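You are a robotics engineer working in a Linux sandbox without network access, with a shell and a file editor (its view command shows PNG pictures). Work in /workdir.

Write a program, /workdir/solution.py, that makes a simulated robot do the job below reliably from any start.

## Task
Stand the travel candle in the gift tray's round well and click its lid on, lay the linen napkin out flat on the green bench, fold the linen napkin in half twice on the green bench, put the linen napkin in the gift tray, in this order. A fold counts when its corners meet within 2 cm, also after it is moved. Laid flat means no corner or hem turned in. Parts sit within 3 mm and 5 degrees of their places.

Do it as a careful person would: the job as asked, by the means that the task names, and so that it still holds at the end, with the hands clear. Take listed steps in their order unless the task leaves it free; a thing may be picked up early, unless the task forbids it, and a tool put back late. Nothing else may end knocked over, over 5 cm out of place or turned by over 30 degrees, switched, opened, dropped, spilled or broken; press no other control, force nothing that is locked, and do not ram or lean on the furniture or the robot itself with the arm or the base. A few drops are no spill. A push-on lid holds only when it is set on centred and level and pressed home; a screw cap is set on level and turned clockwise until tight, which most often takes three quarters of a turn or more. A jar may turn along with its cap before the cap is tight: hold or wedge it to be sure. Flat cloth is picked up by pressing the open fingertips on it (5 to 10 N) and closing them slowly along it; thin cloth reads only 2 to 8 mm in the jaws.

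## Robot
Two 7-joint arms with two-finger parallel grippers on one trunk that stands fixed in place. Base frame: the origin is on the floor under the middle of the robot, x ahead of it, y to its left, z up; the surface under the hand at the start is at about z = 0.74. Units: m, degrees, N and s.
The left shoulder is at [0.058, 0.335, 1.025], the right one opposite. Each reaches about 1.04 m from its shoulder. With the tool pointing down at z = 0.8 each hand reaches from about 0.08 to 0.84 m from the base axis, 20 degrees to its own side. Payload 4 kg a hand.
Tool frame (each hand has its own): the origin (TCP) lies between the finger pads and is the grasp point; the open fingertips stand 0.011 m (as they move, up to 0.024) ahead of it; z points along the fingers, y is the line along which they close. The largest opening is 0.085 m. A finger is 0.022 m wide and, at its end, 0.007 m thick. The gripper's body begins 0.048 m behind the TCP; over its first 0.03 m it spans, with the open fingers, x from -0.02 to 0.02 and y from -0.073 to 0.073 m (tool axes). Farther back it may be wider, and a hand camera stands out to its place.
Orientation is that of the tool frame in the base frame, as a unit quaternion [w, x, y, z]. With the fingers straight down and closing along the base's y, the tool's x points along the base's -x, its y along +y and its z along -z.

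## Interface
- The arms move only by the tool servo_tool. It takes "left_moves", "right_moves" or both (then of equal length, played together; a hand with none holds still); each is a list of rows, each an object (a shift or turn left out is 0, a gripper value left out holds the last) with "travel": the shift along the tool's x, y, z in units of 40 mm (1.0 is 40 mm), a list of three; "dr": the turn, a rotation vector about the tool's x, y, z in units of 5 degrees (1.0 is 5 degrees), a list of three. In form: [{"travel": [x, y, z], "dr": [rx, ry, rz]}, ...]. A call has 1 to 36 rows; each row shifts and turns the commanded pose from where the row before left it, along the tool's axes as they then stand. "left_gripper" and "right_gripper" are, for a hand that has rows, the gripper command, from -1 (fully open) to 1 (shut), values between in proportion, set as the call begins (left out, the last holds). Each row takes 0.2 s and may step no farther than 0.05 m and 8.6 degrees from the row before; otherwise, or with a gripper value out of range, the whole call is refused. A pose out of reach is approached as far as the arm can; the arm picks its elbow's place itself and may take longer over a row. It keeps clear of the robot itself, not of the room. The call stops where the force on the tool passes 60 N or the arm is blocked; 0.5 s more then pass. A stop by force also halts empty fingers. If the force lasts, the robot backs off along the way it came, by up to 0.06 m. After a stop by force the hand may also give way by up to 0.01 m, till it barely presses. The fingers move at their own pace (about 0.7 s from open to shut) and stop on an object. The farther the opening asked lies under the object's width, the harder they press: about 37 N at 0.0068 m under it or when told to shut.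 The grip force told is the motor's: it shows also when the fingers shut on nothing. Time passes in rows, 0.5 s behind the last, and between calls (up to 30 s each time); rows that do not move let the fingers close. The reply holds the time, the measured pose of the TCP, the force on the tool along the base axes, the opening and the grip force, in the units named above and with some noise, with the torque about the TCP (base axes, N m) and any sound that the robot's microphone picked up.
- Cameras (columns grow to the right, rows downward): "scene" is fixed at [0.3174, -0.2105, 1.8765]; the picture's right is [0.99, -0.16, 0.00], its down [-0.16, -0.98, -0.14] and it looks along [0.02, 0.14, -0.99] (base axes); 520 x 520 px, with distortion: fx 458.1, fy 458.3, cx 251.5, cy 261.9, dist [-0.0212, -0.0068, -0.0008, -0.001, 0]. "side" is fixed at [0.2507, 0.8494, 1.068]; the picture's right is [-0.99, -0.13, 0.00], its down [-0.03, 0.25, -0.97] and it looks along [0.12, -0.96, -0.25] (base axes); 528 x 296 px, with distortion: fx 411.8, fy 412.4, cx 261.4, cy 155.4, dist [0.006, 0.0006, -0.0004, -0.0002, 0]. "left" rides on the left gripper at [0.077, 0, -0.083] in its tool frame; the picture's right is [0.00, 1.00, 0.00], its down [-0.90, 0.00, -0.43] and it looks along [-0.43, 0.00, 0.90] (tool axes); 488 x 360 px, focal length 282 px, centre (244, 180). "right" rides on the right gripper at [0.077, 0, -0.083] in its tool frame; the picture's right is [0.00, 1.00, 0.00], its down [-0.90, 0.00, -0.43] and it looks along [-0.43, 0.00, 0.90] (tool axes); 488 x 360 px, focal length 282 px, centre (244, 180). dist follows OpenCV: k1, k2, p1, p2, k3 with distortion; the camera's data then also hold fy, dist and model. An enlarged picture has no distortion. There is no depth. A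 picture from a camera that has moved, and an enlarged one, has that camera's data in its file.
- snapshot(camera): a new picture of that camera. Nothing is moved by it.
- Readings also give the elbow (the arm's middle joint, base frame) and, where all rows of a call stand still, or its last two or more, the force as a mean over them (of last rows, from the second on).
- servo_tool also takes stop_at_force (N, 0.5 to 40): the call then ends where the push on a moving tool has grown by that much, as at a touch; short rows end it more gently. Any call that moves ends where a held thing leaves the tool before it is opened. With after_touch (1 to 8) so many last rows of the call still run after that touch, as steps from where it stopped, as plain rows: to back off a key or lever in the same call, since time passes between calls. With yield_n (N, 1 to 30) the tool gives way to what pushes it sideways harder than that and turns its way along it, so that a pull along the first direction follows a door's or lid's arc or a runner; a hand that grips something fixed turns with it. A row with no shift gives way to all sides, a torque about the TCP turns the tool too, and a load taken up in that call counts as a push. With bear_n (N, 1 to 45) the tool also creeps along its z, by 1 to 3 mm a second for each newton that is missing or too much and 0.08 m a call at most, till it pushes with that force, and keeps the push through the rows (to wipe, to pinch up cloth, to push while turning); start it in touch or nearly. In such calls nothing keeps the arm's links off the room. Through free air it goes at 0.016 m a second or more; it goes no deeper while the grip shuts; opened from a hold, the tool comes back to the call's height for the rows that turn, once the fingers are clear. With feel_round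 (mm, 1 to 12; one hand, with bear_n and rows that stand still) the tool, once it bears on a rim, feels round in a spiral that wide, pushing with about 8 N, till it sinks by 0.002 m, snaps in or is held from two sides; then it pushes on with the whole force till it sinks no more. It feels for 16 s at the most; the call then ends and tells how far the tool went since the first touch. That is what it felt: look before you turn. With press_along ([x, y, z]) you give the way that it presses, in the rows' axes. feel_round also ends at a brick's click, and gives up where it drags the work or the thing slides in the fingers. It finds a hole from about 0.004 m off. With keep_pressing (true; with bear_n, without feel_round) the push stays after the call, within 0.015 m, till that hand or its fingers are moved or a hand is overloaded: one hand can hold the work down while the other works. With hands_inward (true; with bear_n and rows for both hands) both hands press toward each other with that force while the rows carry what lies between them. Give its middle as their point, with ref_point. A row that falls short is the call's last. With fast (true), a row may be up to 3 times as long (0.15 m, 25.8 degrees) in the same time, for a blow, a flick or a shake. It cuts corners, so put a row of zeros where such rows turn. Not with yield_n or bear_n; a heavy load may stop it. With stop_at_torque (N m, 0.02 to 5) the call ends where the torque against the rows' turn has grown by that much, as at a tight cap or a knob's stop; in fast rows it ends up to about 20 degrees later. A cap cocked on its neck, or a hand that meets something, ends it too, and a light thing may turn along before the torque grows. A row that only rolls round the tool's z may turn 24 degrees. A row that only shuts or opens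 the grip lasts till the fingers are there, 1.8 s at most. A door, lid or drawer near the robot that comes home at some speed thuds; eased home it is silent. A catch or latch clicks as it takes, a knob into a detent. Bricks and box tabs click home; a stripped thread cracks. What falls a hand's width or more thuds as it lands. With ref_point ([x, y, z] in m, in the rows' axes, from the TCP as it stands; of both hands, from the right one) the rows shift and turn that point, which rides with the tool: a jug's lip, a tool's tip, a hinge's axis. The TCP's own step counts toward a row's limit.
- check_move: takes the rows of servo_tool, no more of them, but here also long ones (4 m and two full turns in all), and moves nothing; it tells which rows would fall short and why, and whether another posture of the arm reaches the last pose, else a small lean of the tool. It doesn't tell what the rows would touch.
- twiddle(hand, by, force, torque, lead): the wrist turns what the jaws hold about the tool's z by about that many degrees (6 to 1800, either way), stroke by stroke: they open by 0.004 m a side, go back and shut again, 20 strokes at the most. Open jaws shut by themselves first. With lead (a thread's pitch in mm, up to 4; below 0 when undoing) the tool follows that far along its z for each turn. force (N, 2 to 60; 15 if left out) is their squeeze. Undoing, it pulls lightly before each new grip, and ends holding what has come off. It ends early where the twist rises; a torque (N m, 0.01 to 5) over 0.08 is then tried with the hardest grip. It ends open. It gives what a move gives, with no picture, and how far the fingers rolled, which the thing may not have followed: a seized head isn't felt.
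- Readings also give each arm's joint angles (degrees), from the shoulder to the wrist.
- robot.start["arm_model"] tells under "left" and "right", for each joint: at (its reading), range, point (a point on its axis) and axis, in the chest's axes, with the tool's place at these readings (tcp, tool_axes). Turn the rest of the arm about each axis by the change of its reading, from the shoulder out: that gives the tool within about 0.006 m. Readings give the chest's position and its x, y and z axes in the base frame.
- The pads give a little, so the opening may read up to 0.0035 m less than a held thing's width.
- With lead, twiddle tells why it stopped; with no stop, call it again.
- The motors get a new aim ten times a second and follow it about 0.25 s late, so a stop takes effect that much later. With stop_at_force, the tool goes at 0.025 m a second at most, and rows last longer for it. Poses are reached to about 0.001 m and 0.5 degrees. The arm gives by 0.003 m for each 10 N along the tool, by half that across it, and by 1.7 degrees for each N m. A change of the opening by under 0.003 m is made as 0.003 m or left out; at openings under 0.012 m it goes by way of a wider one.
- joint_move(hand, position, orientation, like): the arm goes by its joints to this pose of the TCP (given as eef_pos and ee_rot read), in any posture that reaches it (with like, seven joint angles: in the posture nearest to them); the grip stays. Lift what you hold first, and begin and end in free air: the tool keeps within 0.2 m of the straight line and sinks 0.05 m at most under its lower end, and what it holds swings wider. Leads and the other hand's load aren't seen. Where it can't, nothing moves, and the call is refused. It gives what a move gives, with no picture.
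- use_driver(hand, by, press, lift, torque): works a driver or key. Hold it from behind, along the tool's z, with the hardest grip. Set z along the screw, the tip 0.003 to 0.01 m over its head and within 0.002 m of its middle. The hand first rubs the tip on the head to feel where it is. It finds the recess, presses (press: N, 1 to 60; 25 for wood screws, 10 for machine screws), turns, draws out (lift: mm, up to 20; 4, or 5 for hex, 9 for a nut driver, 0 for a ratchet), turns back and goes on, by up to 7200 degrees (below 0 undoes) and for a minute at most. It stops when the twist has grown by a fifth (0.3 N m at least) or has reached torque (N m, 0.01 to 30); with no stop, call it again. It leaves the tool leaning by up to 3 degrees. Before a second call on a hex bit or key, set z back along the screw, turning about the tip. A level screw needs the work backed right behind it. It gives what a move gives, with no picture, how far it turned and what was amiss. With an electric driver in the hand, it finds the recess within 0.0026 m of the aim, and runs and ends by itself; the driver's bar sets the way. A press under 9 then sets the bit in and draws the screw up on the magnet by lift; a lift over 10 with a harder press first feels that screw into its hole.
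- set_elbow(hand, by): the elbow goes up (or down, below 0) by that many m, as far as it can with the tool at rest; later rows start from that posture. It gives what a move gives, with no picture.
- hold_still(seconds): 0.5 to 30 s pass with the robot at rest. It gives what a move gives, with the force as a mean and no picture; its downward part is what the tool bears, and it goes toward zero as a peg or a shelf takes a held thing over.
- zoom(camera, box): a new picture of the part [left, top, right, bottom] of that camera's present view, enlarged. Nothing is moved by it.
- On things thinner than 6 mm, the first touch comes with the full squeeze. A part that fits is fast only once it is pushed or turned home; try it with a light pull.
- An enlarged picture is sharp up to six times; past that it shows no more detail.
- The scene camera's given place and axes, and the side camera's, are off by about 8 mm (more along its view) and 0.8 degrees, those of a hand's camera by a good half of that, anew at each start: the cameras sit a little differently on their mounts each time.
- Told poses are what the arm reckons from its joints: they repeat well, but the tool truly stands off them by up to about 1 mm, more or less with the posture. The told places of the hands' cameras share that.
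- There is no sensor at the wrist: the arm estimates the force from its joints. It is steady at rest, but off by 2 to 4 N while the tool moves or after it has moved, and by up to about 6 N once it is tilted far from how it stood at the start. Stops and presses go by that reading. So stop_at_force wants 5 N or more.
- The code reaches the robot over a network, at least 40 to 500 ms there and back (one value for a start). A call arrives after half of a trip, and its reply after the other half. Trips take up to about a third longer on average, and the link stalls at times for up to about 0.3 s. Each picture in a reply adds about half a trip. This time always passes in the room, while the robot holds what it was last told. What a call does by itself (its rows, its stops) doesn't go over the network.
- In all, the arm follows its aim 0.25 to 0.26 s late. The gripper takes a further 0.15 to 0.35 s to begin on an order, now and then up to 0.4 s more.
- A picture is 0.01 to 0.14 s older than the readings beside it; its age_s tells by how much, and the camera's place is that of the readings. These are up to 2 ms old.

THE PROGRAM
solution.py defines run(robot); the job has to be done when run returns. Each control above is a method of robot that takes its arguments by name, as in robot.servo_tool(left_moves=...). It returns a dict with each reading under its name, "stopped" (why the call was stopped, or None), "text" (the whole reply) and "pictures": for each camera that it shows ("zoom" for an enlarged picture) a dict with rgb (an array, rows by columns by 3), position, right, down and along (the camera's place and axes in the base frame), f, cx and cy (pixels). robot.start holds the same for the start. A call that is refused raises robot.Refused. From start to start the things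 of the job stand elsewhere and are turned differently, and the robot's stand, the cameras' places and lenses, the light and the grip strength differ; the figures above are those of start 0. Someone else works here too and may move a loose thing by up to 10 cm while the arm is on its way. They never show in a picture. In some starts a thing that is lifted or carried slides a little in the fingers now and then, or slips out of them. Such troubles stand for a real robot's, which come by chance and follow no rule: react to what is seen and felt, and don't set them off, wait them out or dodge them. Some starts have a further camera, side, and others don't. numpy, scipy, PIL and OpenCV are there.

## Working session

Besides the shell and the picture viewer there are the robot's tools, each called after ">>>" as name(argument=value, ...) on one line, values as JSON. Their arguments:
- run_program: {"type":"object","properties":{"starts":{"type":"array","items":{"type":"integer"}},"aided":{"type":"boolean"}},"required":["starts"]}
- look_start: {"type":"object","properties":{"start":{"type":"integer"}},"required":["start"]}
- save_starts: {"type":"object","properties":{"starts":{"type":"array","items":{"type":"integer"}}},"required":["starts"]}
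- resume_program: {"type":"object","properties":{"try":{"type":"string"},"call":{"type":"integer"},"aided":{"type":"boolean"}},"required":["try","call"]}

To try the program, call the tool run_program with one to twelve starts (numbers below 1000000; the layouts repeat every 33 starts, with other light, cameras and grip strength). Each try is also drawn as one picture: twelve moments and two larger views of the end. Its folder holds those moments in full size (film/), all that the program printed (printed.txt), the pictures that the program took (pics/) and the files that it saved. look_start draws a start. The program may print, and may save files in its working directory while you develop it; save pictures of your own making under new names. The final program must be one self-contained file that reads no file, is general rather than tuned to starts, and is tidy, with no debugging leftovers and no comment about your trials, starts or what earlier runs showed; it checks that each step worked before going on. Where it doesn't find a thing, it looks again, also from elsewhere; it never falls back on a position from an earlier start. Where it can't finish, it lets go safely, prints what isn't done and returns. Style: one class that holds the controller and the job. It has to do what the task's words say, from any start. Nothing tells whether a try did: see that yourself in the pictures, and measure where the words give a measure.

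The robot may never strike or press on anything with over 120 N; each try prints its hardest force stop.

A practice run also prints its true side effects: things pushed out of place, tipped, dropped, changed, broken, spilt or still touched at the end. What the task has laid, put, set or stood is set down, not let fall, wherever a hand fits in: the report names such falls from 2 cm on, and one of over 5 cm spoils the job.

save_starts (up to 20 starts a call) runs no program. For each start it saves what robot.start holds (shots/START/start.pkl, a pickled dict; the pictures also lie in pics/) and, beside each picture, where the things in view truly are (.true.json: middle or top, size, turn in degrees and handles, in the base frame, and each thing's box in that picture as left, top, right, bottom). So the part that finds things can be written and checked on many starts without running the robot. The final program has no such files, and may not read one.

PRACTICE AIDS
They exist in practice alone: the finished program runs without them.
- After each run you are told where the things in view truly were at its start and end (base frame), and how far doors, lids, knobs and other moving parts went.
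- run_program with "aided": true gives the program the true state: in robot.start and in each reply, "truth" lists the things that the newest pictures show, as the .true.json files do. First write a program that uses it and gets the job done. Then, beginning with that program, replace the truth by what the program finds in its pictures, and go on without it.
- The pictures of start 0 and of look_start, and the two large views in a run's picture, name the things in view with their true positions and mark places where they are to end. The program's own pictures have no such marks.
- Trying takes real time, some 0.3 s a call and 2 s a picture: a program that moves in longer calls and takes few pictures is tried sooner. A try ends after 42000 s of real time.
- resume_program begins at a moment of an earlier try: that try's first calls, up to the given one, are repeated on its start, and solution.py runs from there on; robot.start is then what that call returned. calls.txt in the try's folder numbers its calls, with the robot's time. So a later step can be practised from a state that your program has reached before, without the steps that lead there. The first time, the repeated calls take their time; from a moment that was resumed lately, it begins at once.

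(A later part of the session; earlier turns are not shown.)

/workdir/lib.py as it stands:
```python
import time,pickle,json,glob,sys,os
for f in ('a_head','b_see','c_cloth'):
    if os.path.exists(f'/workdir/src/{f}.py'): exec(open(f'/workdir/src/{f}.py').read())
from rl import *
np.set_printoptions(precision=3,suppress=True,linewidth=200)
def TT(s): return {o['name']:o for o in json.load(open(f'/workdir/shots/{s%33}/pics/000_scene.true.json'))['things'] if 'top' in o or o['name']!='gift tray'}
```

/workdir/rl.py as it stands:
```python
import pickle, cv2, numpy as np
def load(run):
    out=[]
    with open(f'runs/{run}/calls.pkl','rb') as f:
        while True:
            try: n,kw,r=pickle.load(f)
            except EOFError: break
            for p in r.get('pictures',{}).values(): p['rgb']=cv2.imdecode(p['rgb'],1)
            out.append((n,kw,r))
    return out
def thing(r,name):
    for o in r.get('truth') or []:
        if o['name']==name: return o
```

>>> run_program(starts=[1,5,6,13,14,16,19,22,23,26,28,40], aided=true)

```text
start 1: the program ran to its end; ended at 117 s after 93 calls; force stops 0; side effects: none; picture: runs/006_start1/film.png
truly, at the start (base frame, m): travel candle middle [0.522, 0.379, 0.76], turned 34.0 degrees; travel candle lid middle [0.527, 0.218, 0.746], turned 74.0 degrees; linen napkin middle [0.778, 0.262, 0.762], its own corners [[0.669, 0.28, 0.746], [0.752, 0.202, 0.741], [0.735, 0.193, 0.748], [0.864, 0.356, 0.741]], 24% lying open; green bench top [0.794, 0.0, 0.74], turned -90.0 degrees; gift tray top [0.682, -0.335, 0.745], turned -90.0 degrees; gift tray middle [0.649, -0.335, 0.752], turned -90.0 degrees
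truly, at the end (base frame, m): travel candle middle [0.538, -0.346, 0.768], turned 35.0 degrees; travel candle lid middle [0.539, -0.346, 0.785], turned 75.0 degrees; linen napkin middle [0.778, 0.262, 0.762], its own corners [[0.669, 0.28, 0.746], [0.752, 0.202, 0.741], [0.735, 0.193, 0.748], [0.864, 0.356, 0.741]], 24% lying open; green bench top [0.794, 0.0, 0.74], turned -90.0 degrees; gift tray top [0.683, -0.341, 0.745], turned -88.0 degrees; gift tray middle [0.65, -0.342, 0.752], turned -88.0 degrees
Traceback (most recent call last):
  File "solution.py", line 693, in run
    _run(r)
    ~~~~^^^
  File "solution.py", line 624, in run
    job.close_candle()
    ~~~~~~~~~~~~~~~~^^
  File "solution.py", line 605, in close_candle
    raise RuntimeError('the lid does not lie on the candle')
RuntimeError: the lid does not lie on the candle

start 5: the program ran to its end; ended at 300 s after 187 calls; force stops 0; side effects: none; picture: runs/006_start5/film.png
truly, at the start (base frame, m): travel candle middle [0.568, 0.113, 0.76], turned 24.0 degrees; travel candle lid middle [0.422, 0.201, 0.746], turned -15.0 degrees; linen napkin middle [0.697, 0.3, 0.762], its own corners [[0.602, 0.315, 0.753], [0.67, 0.239, 0.741], [0.683, 0.21, 0.792], [0.754, 0.43, 0.746]], 23% lying open; green bench top [0.694, 0.0, 0.74], turned -90.0 degrees; gift tray top [0.582, -0.335, 0.745], turned -90.0 degrees; gift tray middle [0.549, -0.335, 0.752], turned -90.0 degrees
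truly, at the end (base frame, m): travel candle middle [0.457, -0.394, 0.768], turned -10.0 degrees; travel candle lid middle [0.424, 0.194, 0.746], turned -12.0 degrees; linen napkin middle [0.697, 0.3, 0.762], its own corners [[0.602, 0.315, 0.753], [0.67, 0.239, 0.741], [0.683, 0.21, 0.792], [0.754, 0.43, 0.746]], 23% lying open; green bench top [0.694, 0.0, 0.74], turned -90.0 degrees; gift tray top [0.598, -0.369, 0.745], turned -80.0 degrees
File "solution.py", line 624, in run
    job.close_candle()
    ~~~~~~~~~~~~~~~~^^
  File "solution.py", line 601, in close_candle
    self.bring('lid', LID_SEATED - ROUND['lid']['height'])
    ~~~~~~~~~~^^^^^^^^^^^^^^^^^^^^^^^^^^^^^^^^^^^^^^^^^^^^
  File "solution.py", line 589, in bring
    raise RuntimeError(f'the {kind} does not get to the well')
RuntimeError: the lid does not get to the well

start 6: the program ran to its end; ended at 119 s after 85 calls; force stops 0; side effects: none; picture: runs/006_start6/film.png
truly, at the start (base frame, m): travel candle middle [0.356, 0.125, 0.76], turned 0.0 degrees; travel candle lid middle [0.462, 0.41, 0.746], turned -117.0 degrees; linen napkin middle [0.587, 0.197, 0.764], its own corners [[0.507, 0.243, 0.741], [0.527, 0.138, 0.741], [0.529, 0.118, 0.756], [0.693, 0.272, 0.741]], 19% lying open; green bench top [0.644, -0.05, 0.74], turned -90.0 degrees; gift tray top [0.532, -0.385, 0.745], turned -90.0 degrees; gift tray middle [0.499, -0.385, 0.752], turned -90.0 degrees
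truly, at the end (base frame, m): travel candle middle [0.388, -0.385, 0.768], turned -40.0 degrees; travel candle lid middle [0.388, -0.385, 0.784], turned -116.0 degrees; linen napkin middle [0.587, 0.197, 0.764], its own corners [[0.507, 0.243, 0.741], [0.527, 0.138, 0.741], [0.529, 0.118, 0.756], [0.693, 0.272, 0.741]], 19% lying open; green bench top [0.644, -0.05, 0.74], turned -90.0 degrees; gift tray top [0.532, -0.385, 0.745], turned -90.0 degrees; gift tray middle [0.499, -0.385, 0.752], turned -90.0 degrees

start 13: the program ran to its end; ended at 73 s after 42 calls; force stops 0; side effects: none; picture: runs/006_start13/film.png
truly, at the start (base frame, m): travel candle middle [0.332, -0.015, 0.76], turned -84.0 degrees; travel candle lid middle [0.39, 0.228, 0.746], turned -68.0 degrees; linen napkin middle [0.552, 0.179, 0.763], its own corners [[0.451, 0.208, 0.75], [0.503, 0.11, 0.741], [0.517, 0.117, 0.741], [0.659, 0.268, 0.741]], 21% lying open; green bench top [0.594, -0.1, 0.74], turned -90.0 degrees; gift tray top [0.482, -0.435, 0.745], turned -90.0 degrees; gift tray middle [0.449, -0.435, 0.752], turned -90.0 degrees
truly, at the end (base frame, m): travel candle middle [0.342, -0.429, 0.768], turned -122.0 degrees; travel candle lid middle [0.39, 0.228, 0.746], turned -68.0 degrees; linen napkin middle [0.552, 0.179, 0.763], its own corners [[0.451, 0.208, 0.75], [0.503, 0.11, 0.741], [0.517, 0.117, 0.741], [0.659, 0.268, 0.741]], 21% lying open; green bench top [0.594, -0.1, 0.74], turned -90.0 degrees; gift tray top [0.485, -0.435, 0.745], turned -92.0 degrees; gift tray middle [0.452, -0.433, 0.752], turned -92.0 degrees
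Traceback (most recent call last):
  File "solution.py", line 693, in run
    _run(r)
    ~~~~^^^
  File "solution.py", line 623, in run
    job.stand_candle()
    ~~~~~~~~~~~~~~~~^^
  File "solution.py", line 596, in stand_candle
    raise RuntimeError('the candle does not stand in the well')
RuntimeError: the candle does not stand in the well

start 14: the program ran to its end; ended at 105 s after 58 calls; force stops 0; side effects: none; picture: runs/006_start14/film.png
truly, at the start (base frame, m): travel candle middle [0.587, 0.342, 0.76], turned 126.0 degrees; travel candle lid middle [0.499, 0.113, 0.746], turned 3.0 degrees; linen napkin middle [0.715, 0.258, 0.761], its own corners [[0.608, 0.264, 0.741], [0.689, 0.188, 0.741], [0.697, 0.175, 0.765], [0.797, 0.393, 0.741]], 26% lying open; green bench top [0.744, -0.05, 0.74], turned -90.0 degrees; gift tray top [0.632, -0.385, 0.745], turned -90.0 degrees; gift tray middle [0.599, -0.385, 0.752], turned -90.0 degrees
truly, at the end (base frame, m): travel candle middle [0.482, -0.381, 0.768], turned 82.0 degrees; travel candle lid middle [0.499, 0.113, 0.746], turned 3.0 degrees; linen napkin middle [0.715, 0.258, 0.761], its own corners [[0.608, 0.264, 0.741], [0.689, 0.188, 0.741], [0.697, 0.175, 0.764], [0.797, 0.393, 0.741]], 26% lying open; green bench top [0.744, -0.05, 0.74], turned -90.0 degrees; gift tray top [0.626, -0.392, 0.745], turned -94.0 degrees; gift tray middle [0.593, -0.39, 0.752], turned -94.0 degrees
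Traceback (most recent call last):
  File "solution.py", line 693, in run
    _run(r)
    ~~~~^^^
  File "solution.py", line 623, in run
    job.stand_candle()
    ~~~~~~~~~~~~~~~~^^
  File "solution.py", line 596, in stand_candle
    raise RuntimeError('the candle does not stand in the well')
RuntimeError: the candle does not stand in the well

start 16: the program ran to its end; ended at 123 s after 78 calls; force stops 0; side effects: none; picture: runs/006_start16/film.png
truly, at the start (base frame, m): travel candle middle [0.622, 0.247, 0.76], turned 171.0 degrees; travel candle lid middle [0.495, -0.01, 0.746], turned 18.0 degrees; linen napkin middle [0.701, 0.162, 0.763], its own corners [[0.622, 0.193, 0.748], [0.639, 0.092, 0.741], [0.672, 0.086, 0.741], [0.794, 0.272, 0.741]], 22% lying open; green bench top [0.744, -0.15, 0.74], turned -90.0 degrees; gift tray top [0.632, -0.485, 0.745], turned -90.0 degrees; gift tray middle [0.599, -0.485, 0.752], turned -90.0 degrees
truly, at the end (base frame, m): travel candle middle [0.483, -0.485, 0.768], turned 97.0 degrees; travel candle lid middle [0.48, -0.481, 0.79], turned -24.0 degrees; linen napkin middle [0.701, 0.162, 0.763], its own corners [[0.622, 0.193, 0.748], [0.639, 0.092, 0.741], [0.672, 0.086, 0.741], [0.794, 0.272, 0.741]], 22% lying open; green bench top [0.744, -0.15, 0.74], turned -90.0 degrees; gift tray top [0.627, -0.493, 0.745], turned -93.0 degrees; gift tray middle [0.594, -0.491, 0.752], turned -93.0 degrees
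Traceback (most recent call last):
  File "solution.py", line 693, in run
    _run(r)
    ~~~~^^^
  File "solution.py", line 624, in run
    job.close_candle()
    ~~~~~~~~~~~~~~~~^^
  File "solution.py", line 605, in close_candle
    raise RuntimeError('the lid does not lie on the candle')
RuntimeError: the lid does not lie on the candle

start 19: the program ran to its end; ended at 89 s after 69 calls; force stops 0; side effects: none; picture: runs/006_start19/film.png
truly, at the start (base frame, m): travel candle middle [0.488, -0.024, 0.76], turned 49.0 degrees; travel candle lid middle [0.428, 0.208, 0.746], turned 19.0 degrees; linen napkin middle [0.657, 0.157, 0.766], its own corners [[0.552, 0.185, 0.741], [0.63, 0.091, 0.741], [0.631, 0.096, 0.78], [0.747, 0.278, 0.741]], 27% lying open; green bench top [0.694, -0.1, 0.74], turned -90.0 degrees; gift tray top [0.582, -0.435, 0.745], turned -90.0 degrees; gift tray middle [0.549, -0.435, 0.752], turned -90.0 degrees
truly, at the end (base frame, m): travel candle middle [0.438, -0.434, 0.768], turned 13.0 degrees; travel candle lid middle [0.438, -0.434, 0.784], turned -25.0 degrees; linen napkin middle [0.657, 0.157, 0.766], its own corners [[0.552, 0.185, 0.741], [0.63, 0.091, 0.741], [0.631, 0.096, 0.78], [0.747, 0.278, 0.741]], 27% lying open; green bench top [0.694, -0.1, 0.74], turned -90.0 degrees; gift tray top [0.582, -0.435, 0.745], turned -90.0 degrees; gift tray middle [0.549, -0.435, 0.752], turned -90.0 degrees

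start 22: the program ran to its end; ended at 105 s after 85 calls; force stops 0; side effects: none; picture: runs/006_start22/film.png
truly, at the start (base frame, m): travel candle middle [0.457, 0.263, 0.76], turned -142.0 degrees; travel candle lid middle [0.452, 0.182, 0.746], turned -170.0 degrees; linen napkin middle [0.622, 0.34, 0.762], its own corners [[0.515, 0.38, 0.748], [0.596, 0.271, 0.741], [0.602, 0.273, 0.756], [0.704, 0.453, 0.748]], 22% lying open; green bench top [0.694, 0.0, 0.74], turned -90.0 degrees; gift tray top [0.582, -0.335, 0.745], turned -90.0 degrees; gift tray middle [0.549, -0.335, 0.752], turned -90.0 degrees
truly, at the end (base frame, m): travel candle middle [0.436, -0.333, 0.768], turned -156.0 degrees; travel candle lid middle [0.436, -0.333, 0.784], turned 151.0 degrees; linen napkin middle [0.622, 0.34, 0.762], its own corners [[0.515, 0.38, 0.748], [0.596, 0.271, 0.741], [0.602, 0.273, 0.756], [0.704, 0.453, 0.748]], 22% lying open; green bench top [0.694, 0.0, 0.74], turned -90.0 degrees; gift tray top [0.581, -0.334, 0.745], turned -90.0 degrees; gift tray middle [0.548, -0.334, 0.752], turned -90.0 degrees

start 23: the program ran to its end; ended at 132 s after 86 calls; force stops 0; side effects: none; picture: runs/006_start23/film.png
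truly, at the start (base frame, m): travel candle middle [0.415, 0.19, 0.76], turned 26.0 degrees; travel candle lid middle [0.423, 0.377, 0.746], turned 68.0 degrees; linen napkin middle [0.644, 0.326, 0.761], its own corners [[0.565, 0.353, 0.741], [0.589, 0.265, 0.741], [0.602, 0.272, 0.741], [0.762, 0.413, 0.741]], 21% lying open; green bench top [0.644, 0.0, 0.74], turned -90.0 degrees; gift tray top [0.532, -0.335, 0.745], turned -90.0 degrees; gift tray middle [0.499, -0.335, 0.752], turned -90.0 degrees
truly, at the end (base frame, m): travel candle middle [0.389, -0.329, 0.768], turned -13.0 degrees; travel candle lid middle [0.389, -0.329, 0.784], turned 67.0 degrees; linen napkin middle [0.644, 0.326, 0.761], its own corners [[0.565, 0.353, 0.741], [0.589, 0.265, 0.741], [0.602, 0.272, 0.741], [0.762, 0.413, 0.741]], 21% lying open; green bench top [0.644, 0.0, 0.74], turned -90.0 degrees; gift tray top [0.532, -0.341, 0.745], turned -95.0 degrees; gift tray middle [0.499, -0.338, 0.752], turned -95.0 degrees

start 26: the program ran to its end; ended at 88 s after 58 calls; force stops 0; side effects: none; picture: runs/006_start26/film.png
truly, at the start (base frame, m): travel candle middle [0.435, 0.435, 0.76], turned 94.0 degrees; travel candle lid middle [0.494, 0.289, 0.746], turned 117.0 degrees; linen napkin middle [0.56, 0.493, 0.761], its own corners [[0.478, 0.55, 0.746], [0.485, 0.442, 0.741], [0.562, 0.402, 0.818], [0.675, 0.57, 0.741]], 23% lying open; green bench top [0.644, 0.15, 0.74], turned -90.0 degrees; gift tray top [0.532, -0.185, 0.745], turned -90.0 degrees; gift tray middle [0.499, -0.185, 0.752], turned -90.0 degrees
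truly, at the end (base frame, m): travel candle middle [0.388, -0.184, 0.776], turned 91.0 degrees; travel candle lid middle [0.494, 0.289, 0.746], turned 117.0 degrees; linen napkin middle [0.56, 0.493, 0.761], its own corners [[0.478, 0.55, 0.746], [0.485, 0.442, 0.741], [0.562, 0.402, 0.818], [0.675, 0.57, 0.741]], 23% lying open; green bench top [0.644, 0.15, 0.74], turned -90.0 degrees; gift tray top [0.53, -0.183, 0.745], turned -91.0 degrees; gift tray middle [0.497, -0.182, 0.752], turned -91.0 degrees
Traceback (most recent call last):
  File "solution.py", line 693, in run
    _run(r)
    ~~~~^^^
  File "solution.py", line 623, in run
    job.stand_candle()
    ~~~~~~~~~~~~~~~~^^
  File "solution.py", line 596, in stand_candle
    raise RuntimeError('the candle does not stand in the well')
RuntimeError: the candle does not stand in the well

start 28: the program ran to its end; ended at 86 s after 58 calls; force stops 0; side effects: none; picture: runs/006_start28/film.png
truly, at the start (base frame, m): travel candle middle [0.645, 0.188, 0.76], turned -52.0 degrees; travel candle lid middle [0.541, 0.301, 0.746], turned 0.0 degrees; linen napkin middle [0.802, 0.305, 0.761], its own corners [[0.704, 0.338, 0.744], [0.718, 0.245, 0.741], [0.767, 0.237, 0.775], [0.918, 0.377, 0.741]], 23% lying open; green bench top [0.794, 0.0, 0.74], turned -90.0 degrees; gift tray top [0.682, -0.335, 0.745], turned -90.0 degrees; gift tray middle [0.649, -0.335, 0.752], turned -90.0 degrees
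truly, at the end (base frame, m): travel candle middle [0.54, -0.326, 0.768], turned -50.0 degrees; travel candle lid middle [0.541, 0.301, 0.746], turned 0.0 degrees; linen napkin middle [0.802, 0.305, 0.761], its own corners [[0.704, 0.338, 0.744], [0.718, 0.245, 0.741], [0.767, 0.237, 0.775], [0.918, 0.377, 0.741]], 23% lying open; green bench top [0.794, 0.0, 0.74], turned -90.0 degrees; gift tray top [0.683, -0.337, 0.745], turned -94.0 degrees; gift tray middle [0.65, -0.335, 0.752], turned -94.0 degrees
Traceback (most recent call last):
  File "solution.py", line 693, in run
    _run(r)
    ~~~~^^^
  File "solution.py", line 623, in run
    job.stand_candle()
    ~~~~~~~~~~~~~~~~^^
  File "solution.py", line 596, in stand_candle
    raise RuntimeError('the candle does not stand in the well')
RuntimeError: the candle does not stand in the well

start 40: the program ran to its end; ended at 363 s after 192 calls; force stops 0; side effects: none; picture: runs/006_start40/film.png
truly, at the start (base frame, m): travel candle middle [0.534, 0.303, 0.76], turned -44.0 degrees; travel candle lid middle [0.562, 0.196, 0.746], turned 165.0 degrees; linen napkin middle [0.726, 0.33, 0.759], its own corners [[0.629, 0.375, 0.741], [0.655, 0.278, 0.741], [0.677, 0.245, 0.743], [0.867, 0.348, 0.741]], 25% lying open; green bench top [0.744, 0.05, 0.74], turned -90.0 degrees; gift tray top [0.632, -0.285, 0.745], turned -90.0 degrees; gift tray middle [0.599, -0.285, 0.752], turned -90.0 degrees
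truly, at the end (base frame, m): travel candle middle [0.497, -0.324, 0.768], turned -29.0 degrees; travel candle lid middle [0.506, 0.009, 0.746], turned -154.0 degrees; linen napkin middle [0.726, 0.33, 0.759], its own corners [[0.629, 0.375, 0.741], [0.655, 0.278, 0.741], [0.677, 0.245, 0.743], [0.867, 0.348, 0.741]], 25% lying open; green bench top [0.744, 0.05, 0.74], turned -90.0 degrees; gift tray top [0.64, -0.305, 0.745], turned -83.0 degrees; gift tray middle [0.607, -0.309, 0.752], turned -83.0 degrees
File "solution.py", line 624, in run
    job.close_candle()
    ~~~~~~~~~~~~~~~~^^
  File "solution.py", line 601, in close_candle
    self.bring('lid', LID_SEATED - ROUND['lid']['height'])
    ~~~~~~~~~~^^^^^^^^^^^^^^^^^^^^^^^^^^^^^^^^^^^^^^^^^^^^
  File "solution.py", line 589, in bring
    raise RuntimeError(f'the {kind} does not get to the well')
RuntimeError: the lid does not get to the well
```

```bash
cd /workdir; cat > lg.sh <<'E'
#!/bin/bash
# lg.sh run from to : compact log
sed -e 's/ nap \[\[.*top [0-9.]*//' -e 's/servo_tool //' -e "s/'//g" -e 's/_moves//g' -e 's/the force on the tool changed by as much as was asked.*/FORCE/' /workdir/runs/$1/log.txt | awk -v a=${2:-0} -v b=${3:-9999} '/^#/{n=substr($1,2)+0} n>=a && n<=b' | cut -c1-${4:-210}
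E
chmod +x lg.sh; ./lg.sh 006_start13 0 45; ./lg.sh 006_start26 46 60
```

```text
#1 joint_move {hand: right, position: [0.36, -0.22, 1.1], orientation: [0.0, 0.087, 0.996, 0.0], like: [10.847, 25.0, -15.0, 95.0, 8.0, 65.0, 149.153]} real 5 t=2.3 | r [0.3593, -0.2201, 1.1] F[0.8, -1.0, -1.1]
#2 joint_move {hand: left, position: [0.36, 0.22, 1.1], orientation: [0.0, -0.087, 0.996, 0.0], like: [10.847, 25.0, -15.0, 95.0, 8.0, 65.0, 149.153]} real 5 t=4.6 | l [0.3598, 0.2204, 1.1] F[-0.5, -0.4, -0.1] 
#3 snapshot {camera: left} real 1 dle [0.332, -0.015, 0.76] tilt 0 lid [0.39, 0.228, 0.746] tilt 0
#4 snapshot {camera: right} real 2 dle [0.332, -0.015, 0.76] tilt 0 lid [0.39, 0.228, 0.746] tilt 0
#5 {left: 11, right: 11, fast: True, left_gripper: -1.0, right_gripper: -1.0} real 8 t=8.7 | l [0.4542, 0.2294, 0.9192] F[-1.4, -0.4, 0.1] w0.0851 g0.0 | r [0.4538, -0.2312, 0.9189] F[1.4, 0.4, -0.9] w0.0851 g0
#6 snapshot {camera: left} real 1 dle [0.332, -0.015, 0.76] tilt 0 lid [0.39, 0.228, 0.746] tilt 0
#7 snapshot {camera: right} real 2 dle [0.332, -0.015, 0.76] tilt 0 lid [0.39, 0.228, 0.746] tilt 0
#8 {left: 6, right: 6, fast: True, left_gripper: -1.0, right_gripper: -1.0} real 5 t=11.4 | l [0.4538, 0.2295, 0.9205] F[0.9, 0.6, -1.6] w0.0851 g0.1 | r [0.4542, -0.2292, 0.9213] F[-1.0, -0.3, -1.1] w0.0851 g0
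#9 snapshot {camera: left} real 2 dle [0.332, -0.015, 0.76] tilt 0 lid [0.39, 0.228, 0.746] tilt 0
#10 snapshot {camera: right} real 2 dle [0.332, -0.015, 0.76] tilt 0 lid [0.39, 0.228, 0.746] tilt 0
#11 {left: 6, right: 6, fast: True, left_gripper: -1.0, right_gripper: -1.0} real 5 t=14.2 | l [0.4542, 0.231, 0.9001] F[-0.7, 0.4, -0.6] w0.0851 g0.0 | r [0.454, -0.2303, 0.9] F[0.4, 0.3, -2.3] w0.0851 g0.0
#12 snapshot {camera: left} real 1 dle [0.332, -0.015, 0.76] tilt 0 lid [0.39, 0.228, 0.746] tilt 0
#13 snapshot {camera: right} real 1 dle [0.332, -0.015, 0.76] tilt 0 lid [0.39, 0.228, 0.746] tilt 0
#14 {left: 2, right: 2, fast: True, left_gripper: -1.0, right_gripper: -1.0} real 3 t=16.1 | l [0.4532, 0.2293, 0.9995] F[0.1, 1.4, 2.1] w0.0851 g0.1 | r [0.4536, -0.2306, 0.9997] F[-0.7, -1.4, -2.1] w0.0851 g0
#15 snapshot {camera: left} real 1 dle [0.332, -0.015, 0.76] tilt 0 lid [0.39, 0.228, 0.746] tilt 0
#16 snapshot {camera: right} real 1 dle [0.332, -0.015, 0.76] tilt 0 lid [0.39, 0.228, 0.746] tilt 0
    mount {left: array([ 0.00119098,  0.00166629, -0.00624996, -0.00267436, -0.0025511 ,
       -0.00031359]), right: array([ 0.00363017,  0.00068721,  0.0069978 , -0.00021454, -0.00299281,
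        0.00913025])} front 0.254
#17 {left: 3, right: 3, fast: True, left_gripper: -1.0, right_gripper: -1.0} real 10 t=21.5 | l [0.3049, 0.2495, 1.1011] F[0.6, 1.0, 1.2] w0.0851 g0.0 | r [0.3042, -0.1993, 1.1008] F[0.7, 0.4, -2.2] w0.0851 g0.
#18 snapshot {camera: left} real 1 dle [0.332, -0.015, 0.76] tilt 0 lid [0.39, 0.228, 0.746] tilt 0
#19 snapshot {camera: right} real 2 dle [0.332, -0.015, 0.76] tilt 0 lid [0.39, 0.228, 0.746] tilt 0
#20 {right: 5, fast: True} real 6 t=24.9 | r [0.4507, -0.4163, 1.0998] F[0.4, 0.2, -0.9] w0.0851 g0.1
#21 snapshot {camera: right} real 1 dle [0.332, -0.015, 0.76] tilt 0 lid [0.39, 0.228, 0.746] tilt 0
    well [0.3392, -0.4346, 0.764] [0.483, -0.435] [-1.0, -0.0]
#22 {left: 5, right: 5, fast: True, left_gripper: -1.0, right_gripper: -1.0} real 6 t=28.0 | l [0.304, 0.2495, 1.1003] F[0.5, 0.4, 1.6] w0.0851 g0.0 | r [0.3045, -0.2015, 1.0996] F[0.4, 1.1, -1.0] w0.0851 g0.0
#23 snapshot {camera: left} real 2 dle [0.332, -0.015, 0.76] tilt 0 lid [0.39, 0.228, 0.746] tilt 0
#24 {left: 4, fast: True} real 4 t=30.4 | l [0.3001, 0.5013, 1.0498] F[0.0, -0.6, 0.6] w0.0851 g0.0
#25 {right: 5, fast: True, right_gripper: -0.788} real 5 t=32.6 | r [0.3307, -0.0135, 0.8595] F[0.2, -0.3, -1.4] w0.0763 g0.0
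#26 {right: 1, fast: True} real 4 t=34.3 | r [0.3801, -0.0306, 0.8512] F[-0.5, 0.0, -0.4] w0.0763 g0.0
#27 snapshot {camera: right} real 2 dle [0.332, -0.015, 0.76] tilt 0 lid [0.39, 0.228, 0.746] tilt 0
#28 {right: 2} real 3 t=35.9 | r [0.3327, -0.0158, 0.8142] F[0.6, -0.5, -0.1] w0.0763 g0.1
#29 {right: 7, stop_at_force: 12} real 5 t=38.8 | r [0.3346, -0.0154, 0.7839] F[1.1, 0.5, -0.6] w0.0763 g0.1
#30 snapshot {camera: right} real 1 dle [0.332, -0.015, 0.76] tilt 0 lid [0.39, 0.228, 0.746] tilt 0
#31 {right: 1, right_gripper: 0.035} real 5 t=41.2 | r [0.3342, -0.0166, 0.7837] F[1.5, 0.2, -0.4] w0.0486 g26.1
#32 snapshot {camera: right} real 2 dle [0.332, -0.016, 0.76] tilt 0 lid [0.39, 0.228, 0.746] tilt 0
#33 {right: 15} real 10 t=45.3 | r [0.3693, -0.4865, 0.8356] F[-0.1, 0.6, -1.5] w0.0486 g26.2
#34 snapshot {camera: right} real 1 dle [0.369, -0.485, 0.812] tilt 0 lid [0.39, 0.228, 0.746] tilt 0
#35 snapshot {camera: right} real 2 dle [0.368, -0.484, 0.812] tilt 0 lid [0.39, 0.228, 0.746] tilt 0
    slid [0.0, -0.0, -0.0004] end [0.3384, -0.4346, 0.764]
#36 {right: 3} real 5 t=47.5 | r [0.3379, -0.4335, 0.8194] F[0.3, -1.5, -1.4] w0.0486 g26.4
#37 {right: 12, stop_at_force: 7} real 6 t=49.7 | r [0.3394, -0.4351, 0.8052] F[0.4, -0.5, -2.1] w0.0486 g26.9 || stopped in row 7 (right hand): FORCE
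#38 {right: 3, bear_n: 10, feel_round: 5} real 66 t=68.3 | r [0.3435, -0.431, 0.7877] F[0.8, 0.2, 4.7] w0.0486 g26.7 || the right tool went since the first touch: [0.0048, 0.0038, -0.0042]
#39 {right: 1, right_gripper: -0.788} real 5 t=70.2 | r [0.3433, -0.431, 0.7878] F[1.0, 0.1, -1.0] w0.0763 g0.0
#40 {right: 2} real 2 t=71.3 | r [0.3431, -0.4314, 0.8579] F[0.2, 0.6, -2.3] w0.0763 g0.0
#41 {right: 1, fast: True} real 2 t=72.3 | r [0.3637, -0.4787, 0.8565] F[1.2, -1.0, -1.3] w0.0763 g0.2
#42 snapshot {camera: right} real 1 dle [0.342, -0.429, 0.768] tilt 0 lid [0.39, 0.228, 0.746] tilt 0
    candle at [0.3434, -0.43, 0.788] well [0.3392, -0.4346, 0.764]
    Traceback (most recent call last):
  File "solution.py", line 693, in run
    _run(r)
    ~~~~^^^
  File "solution.py", line 623, in run
    job.stand_candle()
    ~~~~~~~~~~~~~~~~^^
  File "solution.py", line 596, in stand_candle
    raise RuntimeError(the candle does not stand in the well)
RuntimeError: the candle does not stand in the well

#46 snapshot {camera: right} real 1 dle [0.4, 0.02, 0.76] tilt 0 lid [0.494, 0.289, 0.746] tilt 0
#47 {right: 1, right_gripper: 0.035} real 5 t=69.0 | r [0.4023, 0.0198, 0.7837] F[-0.5, 0.3, 0.5] w0.0487 g20.7
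#48 snapshot {camera: right} real 1 dle [0.4, 0.02, 0.76] tilt 0 lid [0.494, 0.289, 0.746] tilt 0
#49 {right: 14} real 10 t=72.6 | r [0.4177, -0.2361, 0.8333] F[-1.2, 0.5, 0.7] w0.0487 g20.7
#50 snapshot {camera: right} real 1 dle [0.417, -0.234, 0.81] tilt 1 lid [0.494, 0.289, 0.746] tilt 0
#51 snapshot {camera: right} real 1 dle [0.417, -0.234, 0.81] tilt 1 lid [0.494, 0.289, 0.746] tilt 0
    slid [0.0002, -0.0003, -0.0008] end [0.3878, -0.1841, 0.764]
#52 {right: 3} real 4 t=74.4 | r [0.3881, -0.1832, 0.8207] F[0.1, -0.4, -0.2] w0.0487 g20.6
#53 {right: 13, stop_at_force: 7} real 7 t=76.5 | r [0.3874, -0.1837, 0.8066] F[-0.1, -0.2, -0.2] w0.0487 g21.0 || stopped in row 7 (right hand): FORCE
#54 {right: 3, bear_n: 10, feel_round: 5} real 27 t=84.8 | r [0.3905, -0.1876, 0.7972] F[-1.0, 0.1, 1.0] w0.0487 g20.0 || the right tool went since the first touch: [0.0023, -0.0034, -0.0082] / stopped in row 3
#55 {right: 1, right_gripper: -0.788} real 4 t=86.1 | r [0.3905, -0.1876, 0.7972] F[-0.9, 0.6, 1.0] w0.0769 g0.0
#56 {right: 2} real 2 t=87.2 | r [0.3896, -0.1881, 0.8598] F[-0.3, 0.1, 0.5] w0.0769 g0.1
#57 {right: 1, fast: True} real 1 t=88.0 | r [0.4144, -0.2259, 0.8582] F[-0.5, 0.6, 0.5] w0.0769 g0.1
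#58 snapshot {camera: right} real 1 dle [0.388, -0.184, 0.776] tilt 25 lid [0.494, 0.289, 0.746] tilt 0
    candle at [0.393, -0.1941, 0.788] well [0.389, -0.1831, 0.764]
    Traceback (most recent call last):
  File "solution.py", line 693, in run
    _run(r)
    ~~~~^^^
  File "solution.py", line 623, in run
    job.stand_candle()
    ~~~~~~~~~~~~~~~~^^
  File "solution.py", line 596, in stand_candle
    raise RuntimeError(the candle does not stand in the well)
RuntimeError: the candle does not stand in the well
```

```bash
cd /workdir; cat > t2.py <<'E'
from lib import *
def fr(r,h):
    w,x,y,z=r[h+'_ee_rot']; return np.array(r[h+'_eef_pos']),Rotation.from_quat([x,y,z,w]).as_matrix()
def play(p,R,rows):
    p=p.copy()
    for row in rows:
        p+=R@np.array(row['travel'])*.04; R=R@Rotation.from_rotvec(np.array(row['dr'])*5,degrees=True).as_matrix()
    return p,R
for run in ('006_start13','006_start6'):
    C=load(run); h='right'; last=C[0][2]; cmd=fr(last,h)
    for k,(n,kw,r) in enumerate(C):
        if n=='joint_move' and kw['hand']==h:
            w,x,y,z=kw['orientation']; cmd=(np.array(kw['position']),Rotation.from_quat([x,y,z,w]).as_matrix())
        if n=='servo_tool' and h+'_moves' in kw:
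            a=play(*fr(last,h),kw[h+'_moves']); cmd=play(*cmd,kw[h+'_moves']); m=fr(r,h)
            ang=lambda A,B: Rotation.from_matrix(A@B.T).as_rotvec(degrees=True).round(1)
            print(k,len(kw[h+'_moves']),[x for x in kw if 'moves' not in x],'vs meas-based',((m[0]-a[0])*1000).round(1),ang(m[1],a[1]),'vs cum',((m[0]-cmd[0])*1000).round(1),ang(m[1],cmd[1]), r['stopped'] and 'STOP')
            if r['stopped'] or 'bear_n' in kw: cmd=m; print([l for l in r['text'].split('\n') if 'stopped' in l])
        if 'time_s' in r: last=r
E
python t2.py
```

```text
5 11 ['fast', 'left_gripper', 'right_gripper'] vs meas-based [-0.2 -1.2 -1.1] [-0.3  0.4 -0.4] vs cum [-0.3 -0.5 -0.8] [-0.2  0.2 -0.2] None
8 6 ['fast', 'left_gripper', 'right_gripper'] vs meas-based [0.2 0.8 1.3] [ 0.3 -0.4  0. ] vs cum [-0.1  0.3  0.5] [ 0.1 -0.1 -0.2] None
11 6 ['fast', 'left_gripper', 'right_gripper'] vs meas-based [-0.  -0.3  0. ] [-0.2  0.1  0.2] vs cum [-0.   0.1  0.5] [-0.1  0.   0.1] None
14 2 ['fast', 'left_gripper', 'right_gripper'] vs meas-based [-0.4 -0.6 -0.3] [ 0.2 -0.4  0. ] vs cum [-0.4 -0.3  0.2] [ 0.1 -0.3  0.1] None
17 3 ['fast', 'left_gripper', 'right_gripper'] vs meas-based [0.2 0.7 0.8] [-0.2  0.1 -0.2] vs cum [-0.8  0.1  0.2] [-0.1 -0.2 -0.1] None
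20 5 ['fast'] vs meas-based [ 1.   1.1 -0.2] [ 0.2  0.2 -0. ] vs cum [-0.2  0.9  1. ] [ 0.  -0.  -0.1] None
22 5 ['fast', 'left_gripper', 'right_gripper'] vs meas-based [ 0.5 -1.5 -0.4] [-0.  -0.1 -0.2] vs cum [ 0.7 -0.4  0.6] [ 0.  -0.1 -0.3] None
25 5 ['fast', 'right_gripper'] vs meas-based [-1.9  1.  -0.5] [-0.2  0.4  0.2] vs cum [0.3 0.5 0.3] [-0.2  0.2 -0.1] None
26 1 ['fast'] vs meas-based [0.5 1.  1.2] [ 0.1 -0.  -0.1] vs cum [0.7 1.3 1.3] [-0.1  0.2 -0.2] None
28 2 [] vs meas-based [-0.7 -0.3 -0.8] [ 0.1 -0.  -0.1] vs cum [-0.1  1.1  0.7] [ 0.1  0.2 -0.4] None
29 7 ['stop_at_force'] vs meas-based [1.2 0.1 0.8] [ 0.1 -0.1  0.3] vs cum [1.  1.2 1.4] [ 0.2  0.1 -0.1] None
31 1 ['right_gripper'] vs meas-based [-0.4 -1.2 -0.2] [-0.1  0.  -0. ] vs cum [0.6 0.  1.2] [ 0.   0.1 -0.1] None
33 15 [] vs meas-based [0.1 0.1 0.6] [-0.2 -0.  -0.3] vs cum [0.2 0.  1.4] [-0.1  0.  -0.3] None
36 3 [] vs meas-based [-0.5  1.1 -0.7] [ 0.1 -0.1  0.2] vs cum [-0.   1.3  0.6] [-0.  -0.  -0.2] None
37 12 ['stop_at_force'] vs meas-based [ 1.  -0.5 21.1] [ 0.2 -0.1  0.2] vs cum [ 0.9  0.7 21.7] [ 0.2 -0.1 -0. ] STOP
["stopped in row 7 (right hand): the force on the tool changed by as much as was asked; the commanded pose now lies on the row's line, as far along as the tool got"]
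38 3 ['bear_n', 'feel_round'] vs meas-based [  4.1   4.1 -17.5] [-0.2  0.4 -0.4] vs cum [  4.1   4.1 -17.5] [-0.2  0.4 -0.4] None
[]
39 1 ['right_gripper'] vs meas-based [-0.2  0.   0.1] [ 0.  -0.2 -0. ] vs cum [-0.2  0.   0.1] [ 0.  -0.2 -0. ] None
40 2 [] vs meas-based [-0.2 -0.4 -2.1] [-0.1 -0.2  0. ] vs cum [-0.6 -0.5 -2. ] [-0.1 -0.4  0. ] None
41 1 ['fast'] vs meas-based [-0.5 -0.8 -1.5] [ 0.2  0.1 -0.3] vs cum [-1.1 -1.2 -3.3] [ 0.1 -0.2 -0.3] None
5 11 ['fast', 'left_gripper', 'right_gripper'] vs meas-based [-0.2 -1.5  0.9] [ 0.1 -0.  -0.4] vs cum [ 0.2 -0.6  0.2] [ 0.2 -0.  -0.2] None
8 6 ['fast', 'left_gripper', 'right_gripper'] vs meas-based [ 0.3  0.5 -0.2] [-0.2  0.   0.3] vs cum [ 0.5 -0.1  0. ] [ 0.1 -0.   0.1] None
11 5 ['fast', 'left_gripper', 'right_gripper'] vs meas-based [ 0.5 -0.7 -0.2] [ 0.1 -0.2 -0.1] vs cum [ 1.  -0.7 -0.2] [ 0.2 -0.2  0.1] None
14 2 ['fast', 'left_gripper', 'right_gripper'] vs meas-based [-0.7  0.6  0.2] [-0.2  0.  -0.1] vs cum [-0.1 -0.4  0. ] [-0.1 -0.2 -0. ] None
17 3 ['fast', 'left_gripper', 'right_gripper'] vs meas-based [1.3 0.3 0. ] [-0.1  0.1 -0.1] vs cum [ 0.8  0.1 -0.6] [-0.2 -0.1 -0.1] None
20 5 ['fast'] vs meas-based [-0.5  0.5 -0.5] [ 0.2  0.  -0.2] vs cum [-0.1  0.3 -0.4] [-0.  -0.1 -0.3] None
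22 5 ['fast', 'left_gripper', 'right_gripper'] vs meas-based [-0.  -1.5  0.1] [-0.1  0.4  0.1] vs cum [ 0.7 -0.5 -0.5] [-0.1  0.3 -0.2] None
25 6 ['fast', 'right_gripper'] vs meas-based [-0.1  0.2 -0.3] [-0.4 -0.1  0.3] vs cum [ 0.6 -0.4 -1.3] [-0.4  0.2  0.1] None
26 1 ['fast'] vs meas-based [-0.3  0.1  0.8] [ 0.6  0.  -0. ] vs cum [ 0.3 -0.3 -0.5] [0.2 0.2 0.1] None
28 2 [] vs meas-based [ 0.6 -0.4 -0.6] [-0.2 -0.2 -0.3] vs cum [ 0.8 -0.7 -0.9] [-0.   0.  -0.2] None
29 7 ['stop_at_force'] vs meas-based [-0.2  0.8 -0. ] [-0.2 -0.2  0.2] vs cum [ 0.6  0.1 -1. ] [-0.2 -0.2 -0. ] None
31 1 ['right_gripper'] vs meas-based [ 0.1 -0.1  0.3] [ 0.1 -0.   0. ] vs cum [ 0.7 -0.  -0.7] [-0.  -0.2 -0. ] None
33 18 [] vs meas-based [-0.1 -1.  -1. ] [0.  0.5 0.1] vs cum [ 0.1 -1.1 -1. ] [-0.   0.3  0.1] None
36 3 [] vs meas-based [-0.4  1.4  0.4] [-0.  -0.3  0.1] vs cum [-0.4  0.2 -0.5] [-0.   0.   0.2] None
37 13 ['stop_at_force'] vs meas-based [ 1.1  0.1 10.4] [-0.1 -0.1 -0. ] vs cum [0.7 0.3 9.9] [-0.1 -0.1  0.2] STOP
["stopped in row 11 (right hand): the force on the tool changed by as much as was asked; the commanded pose now lies on the row's line, as far along as the tool got"]
38 1 ['right_gripper'] vs meas-based [0. 0. 0.] [0. 0. 0.] vs cum [0. 0. 0.] [0. 0. 0.] None
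39 2 [] vs meas-based [-0.6  0.2  0.1] [ 0.  -0.2  0. ] vs cum [-0.6  0.2  0.1] [ 0.  -0.2  0. ] None
40 1 ['fast'] vs meas-based [ 1.1 -0.7 -0. ] [ 0.2  0.4 -0.2] vs cum [ 0.5 -0.5  0.1] [ 0.3  0.2 -0.2] None
42 5 ['fast', 'left_gripper', 'right_gripper'] vs meas-based [-1.9  1.7 -1.6] [ 0.1 -0.1 -0.3] vs cum [ 0.3  0.2 -0.1] [ 0.4  0.1 -0.4] None
58 6 ['fast', 'left_gripper', 'right_gripper'] vs meas-based [ 0.1 -0.3  0.1] [-0.  -0.2 -0.1] vs cum [ 0.6 -0.4 -0. ] [ 0.2 -0.2 -0.3] None
61 5 ['fast', 'right_gripper'] vs meas-based [-1.3  0.7 -0.7] [-0.3  0.3 -0. ] vs cum [1.  0.9 0.2] [-0.1  0.1 -0.3] None
62 1 ['fast'] vs meas-based [0.3 0.4 0.2] [0.4 0.5 0.1] vs cum [1.2 1.1 0.4] [ 0.3  0.6 -0.2] None
64 2 [] vs meas-based [ 0.2 -1.1 -1.2] [-0.2 -0.5  0.1] vs cum [ 0.9  0.5 -0.3] [ 0.1  0.  -0.2] None
65 5 ['stop_at_force'] vs meas-based [-0.6 -0.3  0.7] [-0.1  0.4  0.1] vs cum [0.3 0.3 0.4] [ 0.1  0.4 -0.1] None
67 1 ['right_gripper'] vs meas-based [0.5 0.7 0. ] [ 0.1 -0.1 -0. ] vs cum [0.8 1.  0.4] [ 0.2  0.3 -0.1] None
69 14 [] vs meas-based [-1.6 -0.8  0.5] [-0.2 -0.  -0.1] vs cum [-1.1 -0.1 -0.5] [ 0.   0.2 -0.2] None
72 3 [] vs meas-based [1.2 0.1 0.2] [-0.2 -0.1 -0.2] vs cum [ 0.2  0.2 -0.2] [-0.2  0.1 -0.3] None
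73 7 ['stop_at_force'] vs meas-based [0.4 0.  6.7] [ 0.3 -0.   0.2] vs cum [0.6 0.1 6.5] [ 0.1  0.1 -0.2] STOP
["stopped in row 7 (right hand): the force on the tool changed by as much as was asked; the commanded pose now lies on the row's line, as far along as the tool got"]
74 1 ['right_gripper'] vs meas-based [-0.6  0.7  0.1] [0. 0. 0.] vs cum [-0.6  0.7  0.1] [0. 0. 0.] None
75 2 [] vs meas-based [-0.5  0.1 -0.6] [-0.1 -0.1 -0. ] vs cum [-1.1  0.8 -0.5] [-0.1 -0.1 -0. ] None
76 1 ['fast'] vs meas-based [0.3 0.  0.2] [ 0.5 -0.   0.3] vs cum [-0.8  0.8 -0.2] [ 0.5 -0.1  0.3] None
78 1 ['fast', 'right_gripper'] vs meas-based [-0.7 -0.2 -0.4] [-0.6  0.2 -0.3] vs cum [-1.6  0.7 -0.3] [-0.1  0.1 -0. ] None
79 1 ['right_gripper'] vs meas-based [ 0.1 -0.1 -0.1] [0.2 0.  0.1] vs cum [-1.5  0.6 -0.4] [0.1 0.1 0.1] None
80 10 ['stop_at_force'] vs meas-based [1.1 0.3 5.4] [-0.2 -0.  -0.3] vs cum [-0.5  0.9  5. ] [-0.1  0.1 -0.2] STOP
["stopped in row 10 (right hand): the force on the tool changed by as much as was asked; the commanded pose now lies on the row's line, as far along as the tool got"]
81 8 ['bear_n'] vs meas-based [ 0.7 -0.3 -1.9] [-0.1 -0.2  0.2] vs cum [ 0.7 -0.3 -1.9] [-0.1 -0.2  0.2] None
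[]
82 2 [] vs meas-based [ -0.9  -0.1 -15.7] [0.2 0.1 0.3] vs cum [ -0.9  -0.1 -15.7] [0.2 0.1 0.3] None
83 4 ['fast', 'left_gripper', 'right_gripper'] vs meas-based [ 0.8 -0.3  0.1] [-0.  -0.1 -0.3] vs cum [  0.   -1.3 -15.2] [ 0.2  0.  -0. ] None
```

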